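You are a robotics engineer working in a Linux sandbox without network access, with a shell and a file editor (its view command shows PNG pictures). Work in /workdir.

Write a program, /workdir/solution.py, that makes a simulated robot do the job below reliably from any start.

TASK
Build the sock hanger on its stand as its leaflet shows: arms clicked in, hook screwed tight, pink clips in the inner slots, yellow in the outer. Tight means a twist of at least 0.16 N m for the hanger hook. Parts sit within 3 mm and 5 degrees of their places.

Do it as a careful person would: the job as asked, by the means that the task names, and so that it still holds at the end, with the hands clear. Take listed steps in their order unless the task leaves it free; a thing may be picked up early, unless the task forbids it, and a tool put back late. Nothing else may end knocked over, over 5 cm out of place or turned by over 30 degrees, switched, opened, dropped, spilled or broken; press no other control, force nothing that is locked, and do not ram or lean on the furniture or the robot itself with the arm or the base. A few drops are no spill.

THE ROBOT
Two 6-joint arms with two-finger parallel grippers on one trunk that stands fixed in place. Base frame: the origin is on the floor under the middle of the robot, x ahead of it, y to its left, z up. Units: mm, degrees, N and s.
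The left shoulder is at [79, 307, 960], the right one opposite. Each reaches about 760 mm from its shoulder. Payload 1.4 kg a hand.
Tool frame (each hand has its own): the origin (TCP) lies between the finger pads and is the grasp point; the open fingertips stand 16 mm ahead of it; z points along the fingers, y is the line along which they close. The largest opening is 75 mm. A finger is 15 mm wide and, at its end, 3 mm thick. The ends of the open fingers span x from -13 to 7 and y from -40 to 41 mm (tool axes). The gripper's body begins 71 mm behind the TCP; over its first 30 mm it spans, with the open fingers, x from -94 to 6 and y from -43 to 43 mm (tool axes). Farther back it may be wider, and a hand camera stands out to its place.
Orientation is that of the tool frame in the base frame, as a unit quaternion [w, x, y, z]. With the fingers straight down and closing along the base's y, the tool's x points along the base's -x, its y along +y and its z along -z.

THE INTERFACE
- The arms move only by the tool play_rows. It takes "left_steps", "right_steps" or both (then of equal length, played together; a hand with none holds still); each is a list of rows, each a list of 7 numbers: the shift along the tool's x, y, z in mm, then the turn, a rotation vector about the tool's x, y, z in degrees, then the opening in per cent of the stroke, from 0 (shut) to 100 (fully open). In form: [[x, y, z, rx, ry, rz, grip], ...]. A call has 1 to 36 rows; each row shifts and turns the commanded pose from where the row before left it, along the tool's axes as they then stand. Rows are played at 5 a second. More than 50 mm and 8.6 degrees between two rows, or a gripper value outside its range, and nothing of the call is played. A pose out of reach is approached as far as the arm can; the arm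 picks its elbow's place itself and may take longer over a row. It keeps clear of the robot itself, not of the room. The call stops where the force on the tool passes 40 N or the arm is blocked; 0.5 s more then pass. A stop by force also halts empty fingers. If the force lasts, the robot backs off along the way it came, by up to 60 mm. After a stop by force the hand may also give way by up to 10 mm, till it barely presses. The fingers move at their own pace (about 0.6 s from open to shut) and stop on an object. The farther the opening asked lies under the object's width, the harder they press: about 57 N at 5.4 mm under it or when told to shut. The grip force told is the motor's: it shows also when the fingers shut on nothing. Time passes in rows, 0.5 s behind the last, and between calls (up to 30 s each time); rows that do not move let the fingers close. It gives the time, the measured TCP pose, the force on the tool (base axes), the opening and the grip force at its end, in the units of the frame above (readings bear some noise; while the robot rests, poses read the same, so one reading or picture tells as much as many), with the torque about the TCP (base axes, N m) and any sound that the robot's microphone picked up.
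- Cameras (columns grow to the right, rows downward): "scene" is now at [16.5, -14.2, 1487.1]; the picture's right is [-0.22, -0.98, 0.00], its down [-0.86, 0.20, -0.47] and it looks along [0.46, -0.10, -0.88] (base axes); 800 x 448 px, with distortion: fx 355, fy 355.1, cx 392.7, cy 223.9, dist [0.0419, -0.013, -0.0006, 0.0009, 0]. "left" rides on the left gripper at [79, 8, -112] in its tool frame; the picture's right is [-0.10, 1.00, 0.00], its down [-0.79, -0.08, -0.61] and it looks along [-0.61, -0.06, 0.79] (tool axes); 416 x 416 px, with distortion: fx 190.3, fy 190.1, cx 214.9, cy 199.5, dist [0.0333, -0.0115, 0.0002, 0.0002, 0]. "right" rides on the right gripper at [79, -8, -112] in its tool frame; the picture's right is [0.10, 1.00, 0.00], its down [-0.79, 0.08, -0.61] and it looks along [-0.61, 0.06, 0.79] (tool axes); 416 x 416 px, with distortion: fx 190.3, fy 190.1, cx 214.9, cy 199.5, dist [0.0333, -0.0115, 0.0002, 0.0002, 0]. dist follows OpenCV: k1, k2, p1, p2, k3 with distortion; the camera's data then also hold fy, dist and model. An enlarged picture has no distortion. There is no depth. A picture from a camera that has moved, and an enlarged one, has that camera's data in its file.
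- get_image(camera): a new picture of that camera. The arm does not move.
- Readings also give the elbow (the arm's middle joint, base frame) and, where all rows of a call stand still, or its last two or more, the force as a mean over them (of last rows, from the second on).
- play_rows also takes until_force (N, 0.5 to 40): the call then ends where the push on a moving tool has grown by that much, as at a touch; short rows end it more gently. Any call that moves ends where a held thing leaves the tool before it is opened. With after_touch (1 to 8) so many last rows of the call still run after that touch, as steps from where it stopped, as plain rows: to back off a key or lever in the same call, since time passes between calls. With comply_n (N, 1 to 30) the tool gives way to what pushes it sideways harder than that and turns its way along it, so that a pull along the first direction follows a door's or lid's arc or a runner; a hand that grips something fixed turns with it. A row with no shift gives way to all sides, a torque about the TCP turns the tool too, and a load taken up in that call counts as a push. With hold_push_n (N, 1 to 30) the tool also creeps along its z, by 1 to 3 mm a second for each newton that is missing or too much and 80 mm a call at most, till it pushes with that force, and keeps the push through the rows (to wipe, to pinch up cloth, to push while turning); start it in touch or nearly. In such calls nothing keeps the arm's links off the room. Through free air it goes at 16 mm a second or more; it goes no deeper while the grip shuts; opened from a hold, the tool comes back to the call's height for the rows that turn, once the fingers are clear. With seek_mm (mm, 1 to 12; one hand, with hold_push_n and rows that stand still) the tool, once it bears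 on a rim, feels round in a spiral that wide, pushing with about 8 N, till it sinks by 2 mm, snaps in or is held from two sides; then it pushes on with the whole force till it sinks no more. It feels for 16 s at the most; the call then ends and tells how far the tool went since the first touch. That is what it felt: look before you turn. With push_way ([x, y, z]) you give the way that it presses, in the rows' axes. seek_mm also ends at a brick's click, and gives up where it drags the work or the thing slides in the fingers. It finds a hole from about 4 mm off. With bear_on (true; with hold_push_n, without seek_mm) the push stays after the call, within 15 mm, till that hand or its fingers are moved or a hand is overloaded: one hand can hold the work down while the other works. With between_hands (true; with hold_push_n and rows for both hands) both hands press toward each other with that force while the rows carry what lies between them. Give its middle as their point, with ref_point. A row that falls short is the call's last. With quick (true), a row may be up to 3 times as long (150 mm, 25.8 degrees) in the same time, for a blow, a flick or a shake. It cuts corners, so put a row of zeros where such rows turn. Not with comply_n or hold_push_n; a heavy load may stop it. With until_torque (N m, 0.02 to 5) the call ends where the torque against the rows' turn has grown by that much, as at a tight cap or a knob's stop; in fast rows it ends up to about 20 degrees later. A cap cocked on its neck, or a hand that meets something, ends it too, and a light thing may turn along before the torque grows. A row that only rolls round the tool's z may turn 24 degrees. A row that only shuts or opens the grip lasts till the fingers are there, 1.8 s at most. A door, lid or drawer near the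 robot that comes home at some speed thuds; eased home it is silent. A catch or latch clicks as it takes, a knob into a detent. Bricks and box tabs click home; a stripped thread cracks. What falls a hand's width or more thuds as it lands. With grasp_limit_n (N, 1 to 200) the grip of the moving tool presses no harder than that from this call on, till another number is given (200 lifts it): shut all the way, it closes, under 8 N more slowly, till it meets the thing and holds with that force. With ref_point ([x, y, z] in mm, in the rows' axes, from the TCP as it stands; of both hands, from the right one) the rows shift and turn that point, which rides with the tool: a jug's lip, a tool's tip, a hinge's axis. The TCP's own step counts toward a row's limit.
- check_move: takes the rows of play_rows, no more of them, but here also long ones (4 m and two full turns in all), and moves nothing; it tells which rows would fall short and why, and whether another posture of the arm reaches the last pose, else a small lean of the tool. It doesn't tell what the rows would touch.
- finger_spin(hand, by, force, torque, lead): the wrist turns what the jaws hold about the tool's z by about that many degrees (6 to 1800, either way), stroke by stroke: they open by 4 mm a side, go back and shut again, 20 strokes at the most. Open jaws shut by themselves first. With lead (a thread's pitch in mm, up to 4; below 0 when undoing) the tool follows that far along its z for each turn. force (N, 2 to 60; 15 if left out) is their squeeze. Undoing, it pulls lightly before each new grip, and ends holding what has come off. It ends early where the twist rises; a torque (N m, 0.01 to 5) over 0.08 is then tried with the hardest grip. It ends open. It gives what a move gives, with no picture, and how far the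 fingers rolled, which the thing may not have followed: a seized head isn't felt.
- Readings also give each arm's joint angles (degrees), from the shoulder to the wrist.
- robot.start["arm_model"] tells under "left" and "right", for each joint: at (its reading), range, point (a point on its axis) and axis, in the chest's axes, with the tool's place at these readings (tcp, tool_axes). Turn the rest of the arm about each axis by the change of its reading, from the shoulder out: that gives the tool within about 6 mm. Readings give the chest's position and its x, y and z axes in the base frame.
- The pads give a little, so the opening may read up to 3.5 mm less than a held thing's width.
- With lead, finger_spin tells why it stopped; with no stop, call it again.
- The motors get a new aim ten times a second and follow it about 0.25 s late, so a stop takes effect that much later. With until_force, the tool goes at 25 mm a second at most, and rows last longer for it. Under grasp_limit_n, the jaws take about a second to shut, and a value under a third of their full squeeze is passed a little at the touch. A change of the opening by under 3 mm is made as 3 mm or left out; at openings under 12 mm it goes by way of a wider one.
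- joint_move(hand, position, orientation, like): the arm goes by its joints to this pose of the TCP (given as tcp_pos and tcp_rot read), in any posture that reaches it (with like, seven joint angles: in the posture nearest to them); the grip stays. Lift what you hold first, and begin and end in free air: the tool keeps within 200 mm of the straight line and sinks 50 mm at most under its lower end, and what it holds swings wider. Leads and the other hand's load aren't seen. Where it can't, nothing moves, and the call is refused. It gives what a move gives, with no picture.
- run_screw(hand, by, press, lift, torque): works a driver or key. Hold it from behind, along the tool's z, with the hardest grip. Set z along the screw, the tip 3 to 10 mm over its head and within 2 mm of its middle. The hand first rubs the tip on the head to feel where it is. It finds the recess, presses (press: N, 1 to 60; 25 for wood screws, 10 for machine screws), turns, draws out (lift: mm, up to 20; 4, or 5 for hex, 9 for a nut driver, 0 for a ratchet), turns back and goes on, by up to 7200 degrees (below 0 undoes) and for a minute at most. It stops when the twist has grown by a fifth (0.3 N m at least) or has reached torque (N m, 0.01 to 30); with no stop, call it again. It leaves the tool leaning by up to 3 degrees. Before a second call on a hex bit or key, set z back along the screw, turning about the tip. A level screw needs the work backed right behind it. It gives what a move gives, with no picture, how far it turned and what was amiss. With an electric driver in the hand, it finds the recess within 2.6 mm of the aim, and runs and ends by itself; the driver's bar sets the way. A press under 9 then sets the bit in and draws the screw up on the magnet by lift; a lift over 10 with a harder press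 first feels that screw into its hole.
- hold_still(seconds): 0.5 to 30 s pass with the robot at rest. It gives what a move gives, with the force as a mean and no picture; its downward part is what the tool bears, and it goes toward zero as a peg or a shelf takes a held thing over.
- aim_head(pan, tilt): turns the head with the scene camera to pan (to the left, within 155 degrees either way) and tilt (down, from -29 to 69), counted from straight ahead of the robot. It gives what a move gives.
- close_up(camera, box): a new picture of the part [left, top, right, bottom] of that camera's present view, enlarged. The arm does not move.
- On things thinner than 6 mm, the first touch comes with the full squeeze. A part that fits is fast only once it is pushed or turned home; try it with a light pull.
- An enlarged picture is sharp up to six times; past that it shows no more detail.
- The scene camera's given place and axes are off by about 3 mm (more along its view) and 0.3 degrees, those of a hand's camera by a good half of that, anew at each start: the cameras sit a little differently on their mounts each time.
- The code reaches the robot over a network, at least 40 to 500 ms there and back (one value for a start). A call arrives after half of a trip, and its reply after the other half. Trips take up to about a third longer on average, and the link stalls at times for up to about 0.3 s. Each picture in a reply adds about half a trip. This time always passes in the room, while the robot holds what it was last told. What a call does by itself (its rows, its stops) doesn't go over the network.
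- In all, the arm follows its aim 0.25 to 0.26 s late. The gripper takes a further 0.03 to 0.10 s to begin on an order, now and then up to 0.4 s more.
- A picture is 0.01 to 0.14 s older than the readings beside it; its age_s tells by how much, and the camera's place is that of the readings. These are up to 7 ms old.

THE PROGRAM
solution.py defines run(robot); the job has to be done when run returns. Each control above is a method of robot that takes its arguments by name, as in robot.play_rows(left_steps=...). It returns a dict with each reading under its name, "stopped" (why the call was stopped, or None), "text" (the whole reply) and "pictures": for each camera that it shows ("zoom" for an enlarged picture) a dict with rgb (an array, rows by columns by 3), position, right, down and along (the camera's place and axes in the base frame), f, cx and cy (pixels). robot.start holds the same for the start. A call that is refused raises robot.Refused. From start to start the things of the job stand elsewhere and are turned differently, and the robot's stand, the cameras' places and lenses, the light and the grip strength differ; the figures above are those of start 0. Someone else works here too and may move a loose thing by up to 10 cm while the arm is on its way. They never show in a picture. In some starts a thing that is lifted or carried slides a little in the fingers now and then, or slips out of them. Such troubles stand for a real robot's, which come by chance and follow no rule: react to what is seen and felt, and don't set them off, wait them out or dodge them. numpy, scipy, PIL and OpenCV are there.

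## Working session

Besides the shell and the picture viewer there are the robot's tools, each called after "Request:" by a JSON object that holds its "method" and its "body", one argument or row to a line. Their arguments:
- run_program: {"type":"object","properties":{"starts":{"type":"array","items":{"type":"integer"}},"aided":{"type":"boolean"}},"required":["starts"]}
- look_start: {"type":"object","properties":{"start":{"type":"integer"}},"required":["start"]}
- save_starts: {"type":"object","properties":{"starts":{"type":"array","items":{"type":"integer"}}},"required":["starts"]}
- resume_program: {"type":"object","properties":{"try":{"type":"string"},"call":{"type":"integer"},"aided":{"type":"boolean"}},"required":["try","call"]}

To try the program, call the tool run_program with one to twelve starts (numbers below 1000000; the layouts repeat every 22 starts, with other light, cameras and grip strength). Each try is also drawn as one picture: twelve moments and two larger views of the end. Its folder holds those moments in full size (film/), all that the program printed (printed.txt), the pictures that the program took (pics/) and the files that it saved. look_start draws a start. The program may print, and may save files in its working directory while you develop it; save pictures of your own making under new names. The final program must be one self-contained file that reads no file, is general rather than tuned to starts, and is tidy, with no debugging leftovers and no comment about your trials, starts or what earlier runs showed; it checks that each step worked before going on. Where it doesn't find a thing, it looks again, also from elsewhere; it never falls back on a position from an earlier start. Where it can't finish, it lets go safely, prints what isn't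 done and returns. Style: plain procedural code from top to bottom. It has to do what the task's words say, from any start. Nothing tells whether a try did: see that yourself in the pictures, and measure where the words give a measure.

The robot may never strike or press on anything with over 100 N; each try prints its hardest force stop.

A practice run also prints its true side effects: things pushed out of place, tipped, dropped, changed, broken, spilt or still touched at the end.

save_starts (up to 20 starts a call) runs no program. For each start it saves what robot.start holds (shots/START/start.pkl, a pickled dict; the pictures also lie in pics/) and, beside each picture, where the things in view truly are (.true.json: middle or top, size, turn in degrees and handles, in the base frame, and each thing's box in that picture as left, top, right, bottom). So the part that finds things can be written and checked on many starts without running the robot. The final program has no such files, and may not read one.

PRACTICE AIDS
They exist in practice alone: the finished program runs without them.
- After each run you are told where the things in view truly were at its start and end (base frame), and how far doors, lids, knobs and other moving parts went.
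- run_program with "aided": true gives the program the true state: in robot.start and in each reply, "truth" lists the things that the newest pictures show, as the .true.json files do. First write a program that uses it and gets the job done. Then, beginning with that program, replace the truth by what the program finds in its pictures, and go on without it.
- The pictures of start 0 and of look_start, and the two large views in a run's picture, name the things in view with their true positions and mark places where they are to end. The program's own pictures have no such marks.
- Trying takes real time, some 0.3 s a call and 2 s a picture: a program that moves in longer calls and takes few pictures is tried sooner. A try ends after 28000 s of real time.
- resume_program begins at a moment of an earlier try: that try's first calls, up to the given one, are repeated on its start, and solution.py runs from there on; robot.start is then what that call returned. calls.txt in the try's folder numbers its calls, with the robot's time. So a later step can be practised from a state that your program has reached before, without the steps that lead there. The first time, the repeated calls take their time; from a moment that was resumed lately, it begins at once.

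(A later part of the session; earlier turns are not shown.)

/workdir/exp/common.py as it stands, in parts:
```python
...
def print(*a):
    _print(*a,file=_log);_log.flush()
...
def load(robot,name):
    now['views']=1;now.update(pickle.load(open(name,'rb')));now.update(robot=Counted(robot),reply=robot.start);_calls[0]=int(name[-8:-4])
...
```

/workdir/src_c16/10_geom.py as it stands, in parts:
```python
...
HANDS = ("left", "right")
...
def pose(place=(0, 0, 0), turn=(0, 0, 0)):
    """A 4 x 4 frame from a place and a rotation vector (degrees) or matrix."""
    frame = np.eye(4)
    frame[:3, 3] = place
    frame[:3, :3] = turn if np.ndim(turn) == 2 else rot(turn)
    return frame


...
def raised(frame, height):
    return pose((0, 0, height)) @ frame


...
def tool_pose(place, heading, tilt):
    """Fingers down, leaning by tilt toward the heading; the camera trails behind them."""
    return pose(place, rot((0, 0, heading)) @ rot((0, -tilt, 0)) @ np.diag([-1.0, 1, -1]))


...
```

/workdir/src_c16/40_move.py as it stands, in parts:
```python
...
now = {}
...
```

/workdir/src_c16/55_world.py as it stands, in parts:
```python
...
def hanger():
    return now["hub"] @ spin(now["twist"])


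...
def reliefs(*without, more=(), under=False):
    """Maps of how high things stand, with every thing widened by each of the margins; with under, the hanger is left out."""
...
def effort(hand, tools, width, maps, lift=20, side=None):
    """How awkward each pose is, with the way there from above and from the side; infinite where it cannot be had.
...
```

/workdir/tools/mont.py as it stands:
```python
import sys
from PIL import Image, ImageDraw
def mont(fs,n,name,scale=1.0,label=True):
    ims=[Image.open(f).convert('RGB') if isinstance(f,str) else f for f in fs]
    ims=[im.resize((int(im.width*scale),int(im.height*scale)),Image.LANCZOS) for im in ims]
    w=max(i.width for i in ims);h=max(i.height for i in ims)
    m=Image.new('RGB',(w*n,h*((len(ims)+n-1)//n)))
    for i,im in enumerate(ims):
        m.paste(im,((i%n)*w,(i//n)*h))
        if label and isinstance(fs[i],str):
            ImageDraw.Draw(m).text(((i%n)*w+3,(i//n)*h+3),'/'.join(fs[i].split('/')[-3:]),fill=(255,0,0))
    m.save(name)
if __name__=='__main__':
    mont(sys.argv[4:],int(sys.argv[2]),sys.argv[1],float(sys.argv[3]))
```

View /tmp/a.png

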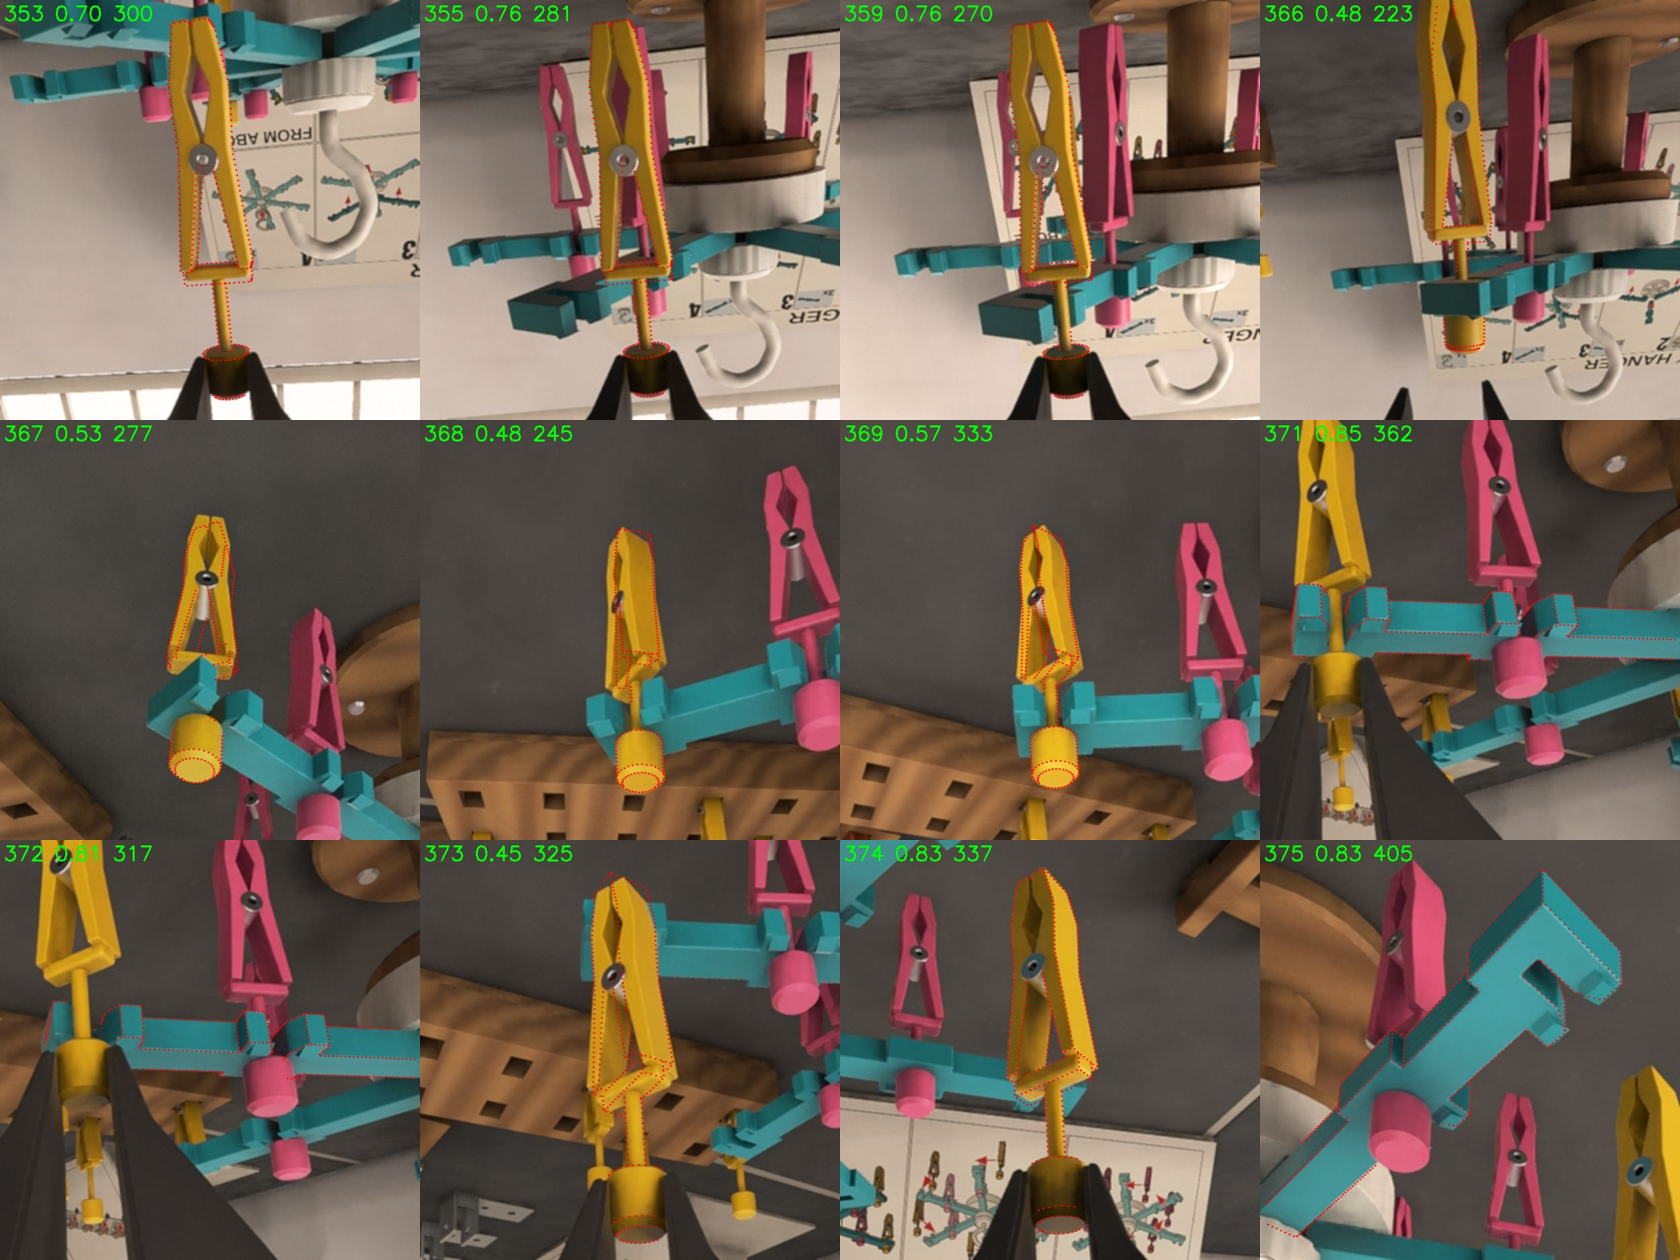

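```bash
cd /workdir; c(){ echo "=== $1"; sed -n "$2" runs/$1/log.txt | cut -c1-230; }; c 056_start120 195,262p; c 046_start48 60,84p; c 046_start53 247,254p; c 042_start24 488,498p; c 049_start58 400,410p
```

```text
=== 056_start120
   way 64 [789, 810, 851, 891, 889] 7.0
   fit 42 in_hand r 0.92 86 [ 0.89  0.45 -1.4   0.08 -0.73 -0.32]
   held arm 0.92 86 [ 0.89  0.45 -1.4   0.08 -0.73 -0.32]
   fit 43 see_hub r 0.85 829 [ 0.63 -0.03  0.03 -0.1  -0.01  0.14]
   fit 44 see_hub r 0.82 803 [ 0.3  -0.43  0.04 -0.01 -0.15 -0.05]
down r t 600.4 [ 543.08 -133.79  830.39] [ 0.2  -0.1   0.7   0.12 -0.47 -0.08] F [-1.4 -1.1  2.6] op 10.7  
   play#320 into_pocket 10 r t 602.6 [ 543.29 -133.6   828.49]  F [ 3.6  1.5 12.1] op 10.7  
peg 0 [24.51  0.29 -1.19]
   play#321 into_pocket 26 r t 604.9 [ 542.8  -133.62  823.93]  F [-4.9 -1.4 26.7] op 10.7  ['heard: snap']
--- call 324 real 591
609.5 arm table [573. 168. 737.] right -> pocket ('arm', 3)   43 50 [1.1, 1.4]
   way 16 [862, 904, 900, 903, 869, 789] 2.0
   fit 45 find r 0.8 276 [ 0.97 -0.13  0.82 -0.55 -0.14  0.02]
   fit 46 find r 0.71 257 [-3.43  0.25 -0.53 -2.19  0.53 -0.23]
   settle 4 [-1.12 -0.6  -0.82 -0.03  0.01 -0.  ] 20
   fit 47 in_hand r 0.64 155 [ 0.65 -0.54  2.89  0.4  -0.56  0.1 ]
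   fit 48 in_hand r 0.83 202 [  7.57   0.3   -8.11  -0.16 -27.86  -0.36]
   held arm 0.83 202 [ 1.65  0.3   2.64 -0.23 -0.86 -0.31]
   way 105 [794, 795, 860, 863, 886, 883, 899, 853] 23.0
   fit 49 in_hand r 0.76 153 [-0.31 -1.02  0.19 -0.26  0.14  0.55]
   held arm 0.76 153 [-0.31 -1.02  0.19 -0.26  0.14  0.55]
   fit 50 see_hub r 0.87 214 [-0.92 -0.58  0.07  0.11  0.12  0.99]
   fit 51 see_hub r 0.95 244 [-1.16  0.21  0.42 -0.19  0.08 -0.95]
down r t 646.4 [ 496.61 -149.76  824.64] [ 1.86  1.22  0.63  0.34 -0.61  0.21] F [-0.4 -0.6  2.2] op 10.9  
   play#352 into_pocket 10 r t 648.6 [ 497.24 -148.65  822.45]  F [-4.8 -3.5 12.6] op 10.9  
peg 0 [20.27 -0.09 -1.29]
   play#353 into_pocket 26 r t 650.8 [ 496.84 -147.84  818.01]  F [-18.7 -13.1  27.3] op 10.9  ['heard: snap']
   play#354 into_pocket  r t 652.1 [ 496.98 -148.55  827.59]  F [ 1.2  0.8 -4.5] op 10.9  ['heard: pop']
--- call 356 real 621
655.3 arm table [590. 183. 733.] left -> pocket ('arm', 1)   -77 40 [1.1]
   way 7 [864, 921, 913, 913, 920, 984] 1.0
   way 19 [1010, 923, 913, 920, 921, 917, 908, 863, 783] 2.0
   fit 52 find l 0.95 238 [ 0.5  -1.17 -1.34  0.4  -0.29  0.15]
   fit 53 find l 0.9 229 [-0.06  0.14 -0.34 -0.12  0.04 -0.09]
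   fit 54 in_hand l 0.86 193 [ 0.18 -0.33  0.53 -0.66 -0.05  0.19]
   held arm 0.86 193 [ 0.18 -0.33  0.53 -0.66 -0.05  0.19]
   way 68 [786, 802, 801, 823, 884] 23.0
   fit 55 in_hand l 0.74 195 [-0.09  0.14 -0.21  0.5  -0.04 -0.03]
   held arm 0.74 195 [-0.09  0.14 -0.21  0.5  -0.04 -0.03]
   fit 56 see_hub l 0.66 453 [0.87 0.21 0.55 0.15 0.77 0.54]
   fit 57 see_hub l 0.69 465 [ 0.28  0.75  0.63 -0.08  0.63  0.53]
   settle 5 [ 1.14 -0.75  0.74  0.01  0.03  0.12] 29
down l t 698.8 [512.61 -92.83 828.53] [ 0.24 -1.18  0.41 -0.23 -0.25  0.02] F [ 3.9 -3.   2.9] op 10.7  
   play#384 into_pocket 10 l t 701.0 [512.26 -94.24 825.56]  F [-2.   4.6 11.7] op 10.7  
peg 0 [21.29  0.79 -2.44]
   play#385 into_pocket 26 l t 703.2 [511.23 -94.18 820.62]  F [-4.  10.8 26.9] op 10.7  ['heard: snap']
   way 6 [889, 920, 929, 932, 928, 917, 949] 0.0
   check ('arm', 4) 0.91 505 [ 0.45  0.33  0.09  0.38 -0.08  0.4 ]
   check ('arm', 2) 0.99 373 [-0.42  0.13  0.16  0.62  0.23 -0.19]
   check ('arm', 0) 0.94 472 [ 0.3  -0.4   0.14 -0.6  -0.23  0.28]
   check ('arm', 5) 0.96 338 [ 0.49  0.06  0.17 -0.26 -0.02  0.12]
   check ('arm', 3) 0.92 520 [-0.87  0.8   0.58  0.58  0.6  -0.1 ]
   check ('arm', 1) 0.96 444 [ 0.15 -0.51  0.26 -0.75  0.2   0.21]
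   leaflet 0.9 577 [-45.55   1.5   -3.11  -0.     0.    -0.01]
   lying scene block [457 227] 0.46 0.8 [ 354. -245.  719.] [ 0.01 -0.01  1.  ]
   lying scene hook [614 293] 0.48 0.26 [ 231. -466.  720.] [0. 0. 1.]
   lying scene hook [382 267] 0.4 0.86 [273. -32. 742.] [ 0.29 -0.94 -0.18]
survey [('hook', [273.0, -32.0, 742.0], 101)] 12 built 6 twist -1.2
leaflet 48.3 [0. 0. 0.]
block 2.1 [0. 0. 0.]
--- call 402 real 676
719.9 hook table [273. -32. 742.] left -> table None via  50 50 [9.8]
   way 19 [1011, 922, 918, 916, 915, 917, 920, 882, 802] 2.0
   fit 58 find l 0.83 381 [ 1.21  2.37  0.46 -1.87 -1.09  0.57]
   fit 59 find l 0.71 375 [ 0.77  0.34  0.83  0.86 -0.07 -0.52]
   fit 60 in_hand l 0.83 323 [ 0.06  0.09 -1.13  0.4   0.08 -0.36]
   held hook 0.83 323 [ 0.06  0.09 -1.13  0.4   0.08 -0.36]
   way 63 [784, 791, 790, 791, 794, 797, 800, 801, 779, 776] 5.0
=== 046_start48
peg 0 [22.26  1.12 -2.04]
   play#147 into_pocket 26 l t 226.2 [509.88   9.25 824.06]  F [-4.2  8.3 26.4] op 10.5  ['heard: snap']
--- call 150 real 248
231.1 arm table [379. 324. 737.] left -> pocket ('arm', 0)  3 -149 10 [8.9, 1.0, 1.8]
   way 17 [860, 911, 911, 913, 915, 917, 918, 917, 914, 872, 792] 2.0
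   fit 19 find l 0.97 208 [-2.48 -0.27  0.11 -0.69 -0.48  0.12]
   fit 20 find l 0.96 196 [-1.57 -0.51 -0.23 -0.03 -0.14  0.15]
   fit 21 in_hand l 0.98 145 [ 0.55 -0.2  -0.43 -0.07 -0.19 -0.24]
   way 156 [796, 795, 815, 814, 813, 813, 812, 834, 856, 877, 896, 895, 893] 23.0
   fit 22 in_hand l 0.9 145 [ 0.02  0.23  0.15  0.12  0.29 -0.12]
   fit 23 see_hub l 0.8 357 [-1.34 -0.58 -0.16 -0.9  -0.23  0.16]
   settle 5 [-1.42 -0.34  1.67  0.06  0.23 -0.05] 10
   fit 24 see_hub l 0.79 288 [ 0.32  0.23  0.2  -0.17 -0.45 -0.03]
   settle 5 [ 0.57  0.5  -1.61 -0.13 -0.05 -0.1 ] 9
down l t 278.8 [532.51  -9.22 831.63] [ 0.33  0.17  1.35  0.61 -0.32 -0.16] F [-0.6  0.8  3. ] op 10.9  
   play#178 into_pocket 10 l t 281.1 [533.23  -9.53 827.89]  F [ 1.3 -3.8 11.1] op 10.9  
peg 0 [25.32 -0.39 -2.43]
   play#179 into_pocket 26 l t 283.3 [532.31  -8.56 822.17]  F [-6.1 -1.9 24.9] op 10.9  ['heard: snap']
   play#183 release  l t 288.6 [534.48 -11.16 829.82]  F [-2.2  1.2  0.9] op 19.9  ['heard: pop']
   play#184 release  l t 290.5 [533.03  -8.99 870.17]  F [-6.4  5.6 -1.2] op 19.9  ['heard: snap']
--- call 184 real 297
290.5 arm table [473. 305. 736.] left -> table None via  0 31 [1.0, 8.0]
   way 15 [870, 909, 913, 916, 918, 920, 920, 919, 918, 916, 915, 913, 911, 891, 811] 2.0
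   fit 25 find l 0.9 243 [-2.48 -0.26  1.76  0.08  0.23  0.31]
   fit 26 find l 0.84 230 [-0.67 -0.38 -0.04  0.1   0.12  0.19]
=== 046_start53
stroke 14 -19 128 10.71 -6.3 0.08 None
   fit 97 see_hub r 0.77 533 [-0.23 -0.3   0.1   0.09  0.09  0.37]
   fit 98 see_hook r 0.82 292 [-0.06  0.01 -0.02 -0.09  0.05 -0.07]
stroke 14 -46 102 10.6 -5.9 0.07 None
   play#476 screw_tight  r t 862.8 [554.4  -79.6  833.71]  F [-5.5 -1.2 -0.6] op 36.0 stopped in row 5 (right hand): the torque grew by the amount asked; the commanded pose is now the measured one ['heard: pop', 'stopped in row 5 
   fit 99 see_hub r 0.8 481 [-0.1   0.32  1.51 -0.63 -1.39 -2.83]
   fit 100 see_hook r 0.8 195 [ 0.04 -0.37  0.13 -0.3   0.09  6.  ]
stroke 15 76 88 10.61 -8.7 0.18 stopped in row 5 (right hand): the torque grew by the amount asked; the commanded pose is now the measured one
=== 042_start24
   way 9 [856, 918, 922, 922, 919, 917, 915, 936, 1010] 1.0
   arrival 9.2
   way 8 [1011, 930, 908, 906, 906, 907, 910] 1.0
   fit 231 find r 0.73 341 [ 1.09 -0.77  0.78 -1.19  0.47  0.07]
   fit 232 find r 0.71 359 [ 0.5  -0.83  0.46 -0.04 -0.07  0.08]
   fit 233 in_hand r 0.95 210 [-0.77 -0.96  0.28  0.05  0.11 -0.05]
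   way 3146 [841, 921, 962, 1021, 1018, 982, 941] 1004.0
   play#844 travel  r t 1306.7 [ 661.41 -137.66  913.68]  F [3.2 1.  1.7] op 11.5  ['heard: pop']
   fit 234 in_hand r 0.35 347 [ 0.95  2.32 -0.07  2.56  0.29  0.  ]
   fit 235 in_hand r 0.83 312 [ -0.39  -1.29  -0.38 -10.26   3.82   0.07]
   fit 236 see_slot r 0.26 417 [ 6.52  2.22  6.75  0.    0.4  -0.72]
=== 049_start58
cost 40.9
1029.3 fetch arm [577. 212. 729.] 180 left -> [570. 234. 748.] 104 [21. -0.  2.] [ 0.   -0.98] [ 0.97 -0.21]
   way 21 [1008, 933, 925, 936, 938, 934, 923, 906, 833] 3.0
   fit 85 find l 0.72 263 [-1.47 -0.48  0.2  -0.13  0.33  0.2 ]
   fit 86 find l 0.8 246 [-0.61 -0.44  0.35  2.14  0.06  0.04]
   fit 87 in_hand l 0.91 223 [ 1.24  0.06  2.18 -0.81 -0.72  0.63]
   way 40 [777, 805, 790, 786, 791, 780, 797] 2.0
   fit 88 in_hand l 0.84 244 [-0.1  -0.06  0.39  0.96  0.13 -0.01]
   play#660 release  l t 1070.0 [544.57 181.55 760.73]  F [ 5.6 -2.9 -4.2] op 30.2  ['the left forearm leant on something, up to 15 N', 'heard: pop']
   way 1029 [760, 801, 884, 909, 914, 915, 914, 910, 903, 960] 1003.0
   arrival 10.9
```

```bash
cd /workdir; for d in runs/04[69]_* runs/05[0136]_*; do L=$d/log.txt; [ -f $L ] || continue; s=$(grep -o "heard: [a-z ,]*" $L | grep -o snap | wc -l); p=$(grep -o "heard: [a-z ,]*" $L | grep -o pop | wc -l); echo "$s $p $(tail -1 $L | cut -c1-30)"; done | sort | uniq -c; grep -h "snap" runs/05[36]_*/log.txt | awk '{print $2,$3}' | sort | uniq -c; grep -c press_with runs/05[36]*/log.txt | grep -v ':0'; grep -l press_with runs/*/log.txt
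```

```text
     14 1 0 Not done: 5 arm part(s) not in
      2 2 0 Not done: 4 arm part(s) not in
      1 3 0 Not done: 3 arm part(s) not in
     42 6 0 The sock hanger is built.
      1 6 1 Not done: 1 yellow part(s) not
      4 7 1 The sock hanger is built.
    143 into_pocket 26
      1 into_pocket 30
      1 screw_tight r
      1 slide_clip r
runs/033_start2/log.txt
runs/037_start12/log.txt
runs/037_start2/log.txt
runs/039_start18/log.txt
runs/041_start12/log.txt
runs/041_start13/log.txt
runs/041_start16/log.txt
runs/046_start54/log.txt
```

```bash
cd /workdir; grep -h "^seat" runs/05[36]_*/log.txt | sed 's/[][]/ /g' | awk '{print $7}' | python3 -c "
import sys,numpy as np
a=np.array([float(x) for x in sys.stdin]);print(len(a),a.mean(),a.std(),np.sort(abs(a))[-14:])"; for s in 112 115 128 131; do grep -E "^[0-9.]+ (pink|yellow) .*, 0\)|^seat" runs/056_start$s/log.txt | grep -A1 ", 0)" | cut -c1-120; done; sed -n 474,490p runs/056_start121/log.txt | cut -c1-200; grep -B16 Setback runs/056_start131/log.txt | cut -c1-200
```

```text
310 0.1651290322580645 1.3269566743525356 [2.73 2.74 2.82 2.84 2.92 3.02 3.22 3.46 3.69 4.39 4.77 5.02 7.53 9.67]
1088.6 pink slot [ 613. -143.  818.] left -> slot ('pink', 0)   -69 80 [12.4, 0.3, 0.0, 0.0, 0.0, 1.5]
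seat [ 0.37 -0.05  0.5   1.13  0.07  0.13] 0.0 0.85 275 5.2
--
1398.2 yellow hole [ 427. -245.  800.] left -> slot ('yellow', 0)   -55 80 [9.3, 0.1, 0.0, 0.0, 0.0, 1.4]
seat [ 0.69  1.48  0.37 -0.16  0.24  1.06] -1.5 0.84 212 5.4
1387.1 pink hole [ 409. -184.  800.] left -> slot ('pink', 0)   -76 80 [12.2, 0.2, 0.1, 0.0, 0.1, 0.5]
seat [ 0.74  1.05  0.64  1.81 -0.27  0.74] -1.1 0.85 292 5.0
--
1897.1 yellow hole [ 402. -228.  799.] left -> slot ('yellow', 0)   -55 70 [5.2, 0.2, 0.0, 0.0, 0.0, 2.4]
seat [ 0.23  0.29  0.36 -1.68  0.15 -1.42] 0.3 0.9 259 5.9
1332.1 pink slot [ 544. -113.  818.] left -> slot ('pink', 0)   -34 60 [9.1, 0.3, 0.0, 0.0, 0.0, 1.7]
seat [ 0.95 -0.22  0.    2.47  0.75  0.47] 0.2 0.74 180 4.8
--
1670.6 yellow slot [ 502. -138.  818.] left -> slot ('yellow', 0)   -52 80 [3.7, 0.2, 0.0, 0.0, 0.0, 1.8]
seat [-0.7  -1.89  0.27 -2.22 -0.27  2.53] -1.9 0.84 206 4.2
1088.2 pink slot [ 537. -116.  818.] left -> slot ('pink', 0)   -69 75 [8.2, 0.2, 0.1, 0.0, 0.0, 1.7]
seat [ 0.02 -0.76  0.93 -0.44  0.29  0.2 ] -0.7 0.92 88 6.1
1233.8 pink slot [ 537. -117.  818.] left -> slot ('pink', 0)   -69 80 [15.7, 0.2, 0.1, 0.0, 0.0, 3.6]
seat [-0.33  1.02  0.32 -0.1   0.31  1.11] -1.0 0.89 277 5.6
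--
1684.7 yellow hole [ 421. -273.  800.] left -> slot ('yellow', 0)   -55 75 [5.2, 0.6, 0.0, 0.0, 0.0, 1.5]
seat [ 0.38 -1.86  0.58  0.24 -0.14  0.38] -1.9 0.91 215 5.6
1307.2 pink hole [ 456. -243.  802.] left -> slot ('pink', 0)   -74 75 [8.9, 0.4, 0.1, 0.0, 0.0, 1.3]
   way 10 [1012, 929, 915, 921, 924, 925, 924, 919, 911, 849] 1.0
   fit 194 find l 0.83 255 [13.32 -2.17 -4.54 -0.4  11.77  0.07]
   fit 195 find l 0.81 277 [13.55 -2.31 -1.1   2.31 11.21 -0.24]
   fit 196 in_hand l 0.74 341 [ 0.22  1.18 -0.89  0.29  0.17  0.03]
   held pink 0.76 341 [ 0.48  1.97 -1.13 -0.36  0.47  2.02]
   way 229 [850, 905, 936, 944, 935, 949, 950, 936, 945, 937, 908] 24.0
   fit 197 in_hand l 0.57 291 [ 0.05 -0.28  0.03 -0.07 -0.39 -0.02]
   fit 198 in_hand l 0.81 291 [ 1.39  4.1   1.99 25.57 -8.09  0.01]
   held pink 0.78 292 [-0.19 -0.65  0.13  0.54 -0.6  -2.09]
   fit 199 see_slot l 0.74 319 [ 7.86 -6.07  3.35  0.75  0.06 -0.94]
   play#698 settle  l t 1370.6 [684.4   12.5  882.37]  F [-2.5  0.5  1.3] op 11.4  ['left hand out of reach, approached as far as the arm can: row 1 (row 1: the arm is stretched; short by 11.0 mm and 
   play#699 settle  l t 1371.7 [684.4   12.5  883.07]  F [-3.5  1.7  1.6] op 11.4  ['left hand out of reach, approached as far as the arm can: row 1 (row 1: the arm is stretched; short by 11.0 mm and 
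   settle 2 [-3.38  7.47  5.12 -0.52  0.01 -0.78] -23
   play#700 slide_clip  l t 1373.5 [682.1   10.67 836.47]  F [-0.4  0.4 -3.5] op 11.4  ['left hand out of reach, approached as far as the arm can: row 4 (row 4: the arm is stretched; short by 12.0 mm 
   play#701 into_slot  l t 1375.0 [688.33   8.88 851.74]  F [-0.2 -0.3 -3. ] op 11.4  ['left hand out of reach, approached as far as the arm can: row 3 (row 3: the arm is stretched; short by 6.0 mm an
Setback: a clip did not get into its slot: None
   arrival 6.4
   fit 187 find l 0.85 266 [-0.56 -0.66  0.23 -0.27  0.22  0.03]
   fit 188 find l 0.89 326 [-1.57 -0.19 -0.12 -1.19  0.31  0.01]
   fit 189 see_slot l 0.9 278 [-1.34  2.28  1.05  0.32  0.17  2.83]
out -0.6 3.6
   fit 190 in_hand l 0.84 341 [ 0.05 -0.05 -0.12 -0.54  0.33  0.01]
   held pink 0.84 341 [ 0.05 -0.05 -0.12 -0.54  0.33  0.01]
   way 208 [912, 941, 1002, 1020, 1018, 979, 939, 919] 24.0
   fit 191 in_hand l 0.82 294 [-0.09 -0.21 -0.09 -0.34 -0.01  0.01]
   held pink 0.82 294 [-0.09 -0.21 -0.09 -0.34 -0.01  0.01]
   fit 192 see_slot l 0.85 278 [ 3.07 -2.62  2.83  0.51 -0.16 -1.4 ]
   play#652 settle  l t 1136.6 [674.68 -41.62 877.93]  F [-6.5  1.8  1.8] op 11.3  ['left hand out of reach, approached as far as the arm can: row 1 (row 1: the arm is stretched; short by 6.0 mm and 1
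   play#653 settle  l t 1137.8 [673.17 -42.1  878.5 ]  F [-7.1  2.5  1.6] op 11.3  ['left hand out of reach, approached as far as the arm can: row 1 (row 1: the arm is stretched; short by 7.0 mm and 2
   settle 2 [-6.29  3.21  2.78  0.94 -0.15  1.22] -21
   play#654 slide_clip  l t 1139.2 [673.25 -42.91 857.45]  F [-0.7  1.3  2.1] op 11.4  ['left hand out of reach, approached as far as the arm can: row 3 (row 3: the arm is stretched; short by 10.0 mm 
   play#655 into_slot  l t 1140.6 [673.19 -42.49 848.61]  F [ 2.  -0.9 -3.5] op 11.4  ['left hand out of reach, approached as far as the arm can: row 3 (row 3: the arm is stretched; short by 6.0 mm an
Setback: a clip did not get into its slot: None
--
   way 7 [865, 908, 911, 912, 910, 925, 1010] 1.0
   way 22 [1007, 932, 914, 916, 916, 915, 912, 832] 3.0
   fit 260 find l 0.91 305 [-2.89  0.9  -2.39  0.07 -1.24  0.35]
   fit 261 find l 0.8 306 [-0.26 -1.58  0.01 -1.12  0.01  0.71]
   fit 262 in_hand l 0.8 265 [ 0.2   2.15 -0.48  0.95 -0.77 -0.06]
   held pink 0.91 265 [ 0.21  2.15 -0.45  1.47 -0.6  -4.05]
   way 181 [779, 784, 818, 832, 852, 875, 937, 985, 1012, 955, 909] 24.0
   fit 263 in_hand l 0.82 265 [-0.06 -1.25  0.35 -0.53  0.32 -0.01]
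   held pink 0.82 265 [-0.06 -1.25  0.35 -0.53  0.32 -0.01]
   fit 264 see_slot l 0.87 428 [ 0.39  1.42  0.57  0.23  0.13 -0.66]
   fit 265 in_hand l 0.82 256 [ 0.04 -0.2   0.04  0.16  0.11 -0.01]
   held pink 0.83 249 [ 0.02 -0.27  0.05  0.46  0.22 -2.  ]
   fit 266 see_slot l 0.88 360 [-0.68  1.15  0.41  0.79  0.06 -0.02]
   fit 267 see_slot l 0.88 393 [-1.91  1.41  1.06  1.07  0.05 -0.25]
   fit 268 see_slot l 0.87 415 [-1.31  2.99  0.23  1.19  0.12 -0.5 ]
short 2.1 9.6
Setback: the part sits so in the fingers that the hand cannot bring it to its place
```

```bash
cd /workdir; cat runs/05[36]_*/log.txt runs/049_*/log.txt | grep -E "^short|^seat|^Setback" | python3 -c "
import sys,re,collections
seq=[];C=collections.Counter()
for l in sys.stdin:
    if l.startswith('short'):seq.append(tuple(map(float,l.split()[1:])))
    else:
        C[len(seq)]+=1
        v=re.findall(r'-?\d+\.?\d*',l)
        if len(seq)>=2 and (len(seq)>2 or seq[-1][0]>1) or l.startswith('seat') and abs(float(v[5]))>3.5:print(seq,l.strip()[:80])
        seq=[]
print(C)"; grep -h "^out " runs/05[36]_*/log.txt | awk '{print $2}' | tr '\n' ' '
```

```text
[(8.8, 8.3), (14.7, 9.5), (0.2, 7.7)] seat [ 0.69 -0.65  0.04  0.17 -1.25 -0.9 ] -0.7 0.84 223 6.5
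[(1.8, 7.6), (2.0, 8.4), (1.5, 8.9)] seat [-0.43  0.05  0.83 -1.76 -0.05 -1.14] -0.1 0.85 291 6.7
[(1.6, 7.1), (1.7, 8.8), (0.8, 9.8)] seat [-0.24  2.4   0.59  1.5   0.26 -9.67] 2.4 0.85 248 3.4
[(1.6, 7.9), (1.8, 8.8), (1.8, 9.6)] seat [ 0.64 -0.06  0.83  0.86 -0.03 -0.54] -0.1 0.94 285 5.6
[(-3.2, 4.5)] seat [0.01 1.12 0.81 1.66 0.21 3.69] -1.1 0.85 313 4.2
[(1.0, 7.4), (1.1, 8.0), (1.0, 8.3)] seat [ 0.43  0.39  0.86 -1.52  0.79  0.15] -0.4 0.87 316 6.3
[(1.2, 7.6), (1.4, 7.9), (2.0, 8.3)] seat [ 0.26  0.64  0.98  1.51  0.61 -1.26] 0.7 0.92 287 4.9
[(1.0, 8.2), (1.0, 8.7), (1.3, 9.3)] seat [-0.63 -0.94  0.19  2.05 -0.86  0.1 ] -0.9 0.88 311 5.7
[(2.3, 8.8), (2.0, 9.5), (2.2, 9.9)] seat [-0.27  0.73  0.04 -1.4  -0.29 -0.74] -0.7 0.87 290 4.5
[(1.5, 7.2), (1.5, 7.4), (1.4, 7.8)] seat [-0.27  1.55  1.75  0.39  0.25 -1.12] 1.6 0.89 305 4.4
[(1.2, 6.6), (1.1, 7.3), (1.1, 7.8)] seat [ 0.61 -1.1   1.98 -1.32 -0.98  0.47] 1.1 0.94 336 6.1
[(-2.2, 4.8)] seat [ 0.59 -1.11  1.07 -1.55  0.35  4.39] -1.1 0.87 275 4.2
[(1.1, 7.2), (1.1, 7.3), (1.3, 8.1)] seat [ 0.47 -0.53  0.84  1.38 -0.39  0.4 ] -0.5 0.88 260 7.0
[(15.0, 10.0), (14.9, 12.1), (-0.1, 5.3)] seat [ 1.64 -0.35  0.97  0.08 -1.36  0.11] -0.4 0.94 266 5.4
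[(-3.4, 5.0)] seat [0.73 2.07 0.28 2.21 0.2  5.02] -2.1 0.86 230 4.3
[(15.7, 9.9), (1.3, 6.7), (1.0, 7.3), (1.0, 8.1)] seat [-0.81  2.12  0.26  1.75  0.36  7.53] 0.4 0.9 215 5.8
[(-4.7, 4.5)] seat [-0.72  1.93  0.33  2.46  0.26  4.77] -1.9 0.86 224 4.7
[(10.7, 9.8), (2.2, 7.8), (1.8, 8.5), (2.0, 9.4)] seat [-0.79 -2.27  0.6  -4.26 -1.68 -2.73] -1.8 0.54 214 6.1
[(1.3, 7.2), (1.2, 8.0), (1.2, 8.7)] seat [-0.84  0.93  0.2  -2.02 -1.72  0.31] -0.9 0.86 329 6.3
[(1.7, 7.3), (1.8, 8.2), (1.7, 8.8)] seat [-0.24 -1.07  0.08  1.1  -0.66 -3.18] -1.1 0.76 4.6
[(1.6, 6.9), (1.6, 7.7), (1.7, 8.1)] seat [-1.05  1.08  0.06 -1.79  0.26 -0.05] -1.1 0.87 7.0
[(1.1, 7.8), (1.0, 8.8), (1.1, 9.2)] seat [ 0.95 -0.35  0.77  1.35 -0.08  1.42] -0.4 0.92 7.1
[(10.8, 9.9), (2.8, 8.2), (2.2, 9.3), (2.5, 9.9)] seat [-0.38  1.05  0.99 -1.59 -0.5   2.3 ] -0.6 0.85 5.4
[(1.6, 8.5), (1.3, 8.9), (1.1, 9.5)] seat [ 0.13 -0.37  0.97 -1.8   0.98 -1.33] 0.4 0.85 7.2
[(1.1, 6.5), (1.1, 6.5), (1.3, 7.0)] seat [ 0.31 -0.39  0.77  1.58  0.34 -1.01] -0.4 0.94 5.3
Counter({1: 424, 0: 44, 3: 18, 2: 18, 4: 3})
-0.4 -2.9 1.1 -2.0 2.0 -0.8 -0.6 -0.7 -2.5 0.5 -1.8 1.8 -0.9 1.1 -1.9 10.8 -0.4 18.2 1.8 -0.0 6.9 -5.6 2.6 -5.1 13.5 -2.1 18.0 0.6 4.1 -0.3 7.1 -8.2 -1.9 -0.6 -1.8 
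```

```bash
cd /workdir; cat runs/05[36]_*/log.txt runs/049_*/log.txt | grep -E "^short|^seat|^Setback" | python3 -c "
import sys,re,collections
seq=[]
for l in sys.stdin:
    if l.startswith('short'):seq.append(tuple(map(float,l.split()[1:])))
    else:
        if len(seq)==2:print(seq,end='; ')
        seq=[]
"; cat > /tmp/pk.py <<'E'
exec(open('/workdir/tools/dev.py').read())
for s in (112,113,114,117,118,120,121):
    f=sorted(glob.glob(f'/workdir/runs/056_start{s}/sv*.pkl'))[-1]
    now.clear();now.update(pickle.load(open(f,'rb')));now['shunned']=[];maps=reliefs()
    for x in (25,29,33):
      out=[]
      for k in range(6):
        arm=now['built']['arm',k]
        ways = [(heading, tilt) for heading in range(0, 360, 15) for tilt in range(10, 65, 10)]
        pokes = np.array([arm["local"] @ tool_pose((x, 0, 9), heading, tilt) @ pose((-5.5, 0, -16)) for heading, tilt in ways])
        sl=np.array([np.sin(np.radians(heading)) ** 2 + (tilt / 40) ** 2 for heading, tilt in ways])
        c=np.array([effort(h,raised(hanger()@pokes,2),0,maps)+sl for h in HANDS])
        out.append((round(c.min(),1),HANDS[c.min(1).argmin()][0],ways[c.min(0).argmin()]))
      print(s,x,out)
E
echo; python3 /tmp/pk.py
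```

```text
[(1.1, 7.8), (0.8, 8.4)]; [(13.4, 8.2), (-1.1, 5.8)]; [(1.8, 5.9), (0.2, 6.4)]; [(10.1, 8.7), (0.8, 6.5)]; [(1.0, 7.6), (0.9, 8.1)]; [(1.5, 6.2), (-1.6, 6.2)]; [(2.1, 7.9), (0.5, 8.0)]; [(1.7, 6.3), (-0.7, 6.5)]; [(1.0, 6.5), (0.8, 6.8)]; [(1.0, 6.7), (1.0, 7.6)]; [(1.4, 8.0), (1.0, 8.6)]; [(1.2, 6.5), (0.6, 7.0)]; [(1.3, 7.2), (0.0, 7.8)]; [(2.0, 7.2), (0.4, 8.0)]; [(1.4, 7.0), (-1.3, 7.4)]; [(1.1, 7.5), (0.4, 8.3)]; [(15.9, 10.2), (1.0, 7.1)]; [(1.3, 6.8), (0.6, 7.4)]; 
112 25 [(np.float64(inf), 'l', (0, 10)), (np.float64(inf), 'l', (0, 10)), (np.float64(8.2), 'l', (180, 60)), (np.float64(inf), 'l', (0, 10)), (np.float64(inf), 'l', (0, 10)), (np.float64(9.2), 'r', (90, 60))]
112 29 [(np.float64(inf), 'l', (0, 10)), (np.float64(5.8), 'l', (210, 50)), (np.float64(5.8), 'l', (150, 50)), (np.float64(7.0), 'l', (120, 60)), (np.float64(6.5), 'r', (150, 60)), (np.float64(6.2), 'r', (105, 60))]
112 33 [(np.float64(inf), 'l', (0, 10)), (np.float64(2.8), 'l', (210, 50)), (np.float64(2.8), 'l', (150, 50)), (np.float64(3.8), 'l', (135, 60)), (np.float64(5.8), 'r', (150, 50)), (np.float64(6.2), 'r', (105, 60))]
113 25 [(np.float64(inf), 'l', (0, 10)), (np.float64(inf), 'l', (0, 10)), (np.float64(6.5), 'l', (150, 60)), (np.float64(8.2), 'r', (180, 60)), (np.float64(inf), 'l', (0, 10)), (np.float64(7.7), 'r', (120, 60))]
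113 29 [(np.float64(inf), 'l', (0, 10)), (np.float64(6.5), 'l', (210, 60)), (np.float64(5.0), 'l', (180, 40)), (np.float64(3.5), 'l', (150, 60)), (np.float64(6.5), 'r', (150, 60)), (np.float64(5.2), 'r', (120, 60))]
113 33 [(np.float64(7.5), 'l', (240, 60)), (np.float64(5.6), 'l', (195, 50)), (np.float64(2.8), 'l', (150, 50)), (np.float64(2.8), 'l', (150, 50)), (np.float64(6.8), 'r', (135, 60)), (np.float64(5.5), 'r', (105, 50))]
114 25 [(np.float64(inf), 'l', (0, 10)), (np.float64(8.2), 'l', (180, 60)), (np.float64(9.2), 'l', (105, 60)), (np.float64(inf), 'l', (0, 10)), (np.float64(8.2), 'r', (180, 60)), (np.float64(7.0), 'r', (120, 60))]
114 29 [(np.float64(7.0), 'l', (240, 60)), (np.float64(5.0), 'l', (180, 40)), (np.float64(5.8), 'l', (150, 50)), (np.float64(5.8), 'r', (210, 50)), (np.float64(5.6), 'r', (165, 50)), (np.float64(6.2), 'r', (105, 60))]
114 33 [(np.float64(4.0), 'l', (240, 60)), (np.float64(2.6), 'l', (195, 50)), (np.float64(2.8), 'l', (150, 50)), (np.float64(3.8), 'r', (225, 60)), (np.float64(2.6), 'r', (165, 50)), (np.float64(4.0), 'r', (120, 60))]
117 25 [(np.float64(inf), 'l', (0, 10)), (np.float64(inf), 'l', (0, 10)), (np.float64(7.0), 'l', (240, 60)), (np.float64(6.5), 'l', (150, 60)), (np.float64(inf), 'l', (0, 10)), (np.float64(9.2), 'r', (105, 60))]
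117 29 [(np.float64(12.4), 'r', (75, 60)), (np.float64(6.5), 'l', (210, 60)), (np.float64(5.0), 'l', (180, 40)), (np.float64(3.5), 'l', (150, 60)), (np.float64(6.5), 'l', (150, 60)), (np.float64(6.3), 'r', (120, 50))]
117 33 [(np.float64(inf), 'l', (0, 10)), (np.float64(4.0), 'l', (240, 60)), (np.float64(2.8), 'l', (150, 50)), (np.float64(2.8), 'l', (150, 50)), (np.float64(6.5), 'l', (150, 60)), (np.float64(3.9), 'r', (135, 60))]
118 25 [(np.float64(inf), 'l', (0, 10)), (np.float64(9.2), 'l', (255, 60)), (np.float64(6.3), 'l', (120, 50)), (np.float64(inf), 'l', (0, 10)), (np.float64(8.3), 'r', (180, 60)), (np.float64(7.0), 'r', (120, 60))]
118 29 [(np.float64(inf), 'l', (0, 10)), (np.float64(5.8), 'l', (210, 50)), (np.float64(4.0), 'l', (120, 60)), (np.float64(6.8), 'l', (135, 60)), (np.float64(5.8), 'r', (150, 50)), (np.float64(4.0), 'r', (120, 60))]
118 33 [(np.float64(7.5), 'l', (240, 60)), (np.float64(2.8), 'l', (210, 50)), (np.float64(2.8), 'l', (150, 50)), (np.float64(3.8), 'l', (135, 60)), (np.float64(3.8), 'r', (135, 60)), (np.float64(4.0), 'r', (120, 60))]
120 25 [(np.float64(9.2), 'l', (255, 60)), (np.float64(7.0), 'l', (240, 60)), (np.float64(inf), 'l', (0, 10)), (np.float64(8.2), 'r', (180, 60)), (np.float64(6.5), 'r', (150, 60)), (np.float64(inf), 'l', (0, 10))]
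120 29 [(np.float64(6.2), 'l', (255, 60)), (np.float64(5.0), 'l', (180, 40)), (np.float64(5.8), 'l', (150, 50)), (np.float64(5.6), 'r', (195, 50)), (np.float64(5.8), 'r', (150, 50)), (np.float64(9.2), 'r', (105, 60))]
120 33 [(np.float64(3.8), 'l', (225, 60)), (np.float64(2.6), 'l', (165, 50)), (np.float64(3.8), 'l', (135, 60)), (np.float64(2.8), 'r', (210, 50)), (np.float64(2.6), 'r', (165, 50)), (np.float64(9.2), 'r', (105, 60))]
121 25 [(np.float64(inf), 'l', (0, 10)), (np.float64(inf), 'l', (0, 10)), (np.float64(6.5), 'l', (150, 60)), (np.float64(6.5), 'l', (150, 60)), (np.float64(inf), 'l', (0, 10)), (np.float64(inf), 'l', (0, 10))]
121 29 [(np.float64(inf), 'l', (0, 10)), (np.float64(7.0), 'l', (240, 60)), (np.float64(5.8), 'l', (150, 50)), (np.float64(3.5), 'l', (150, 60)), (np.float64(inf), 'l', (0, 10)), (np.float64(inf), 'l', (0, 10))]
121 33 [(np.float64(9.3), 'l', (255, 60)), (np.float64(6.5), 'l', (210, 60)), (np.float64(2.8), 'l', (210, 50)), (np.float64(2.8), 'l', (150, 50)), (np.float64(5.6), 'r', (165, 50)), (np.float64(9.2), 'r', (105, 60))]
```

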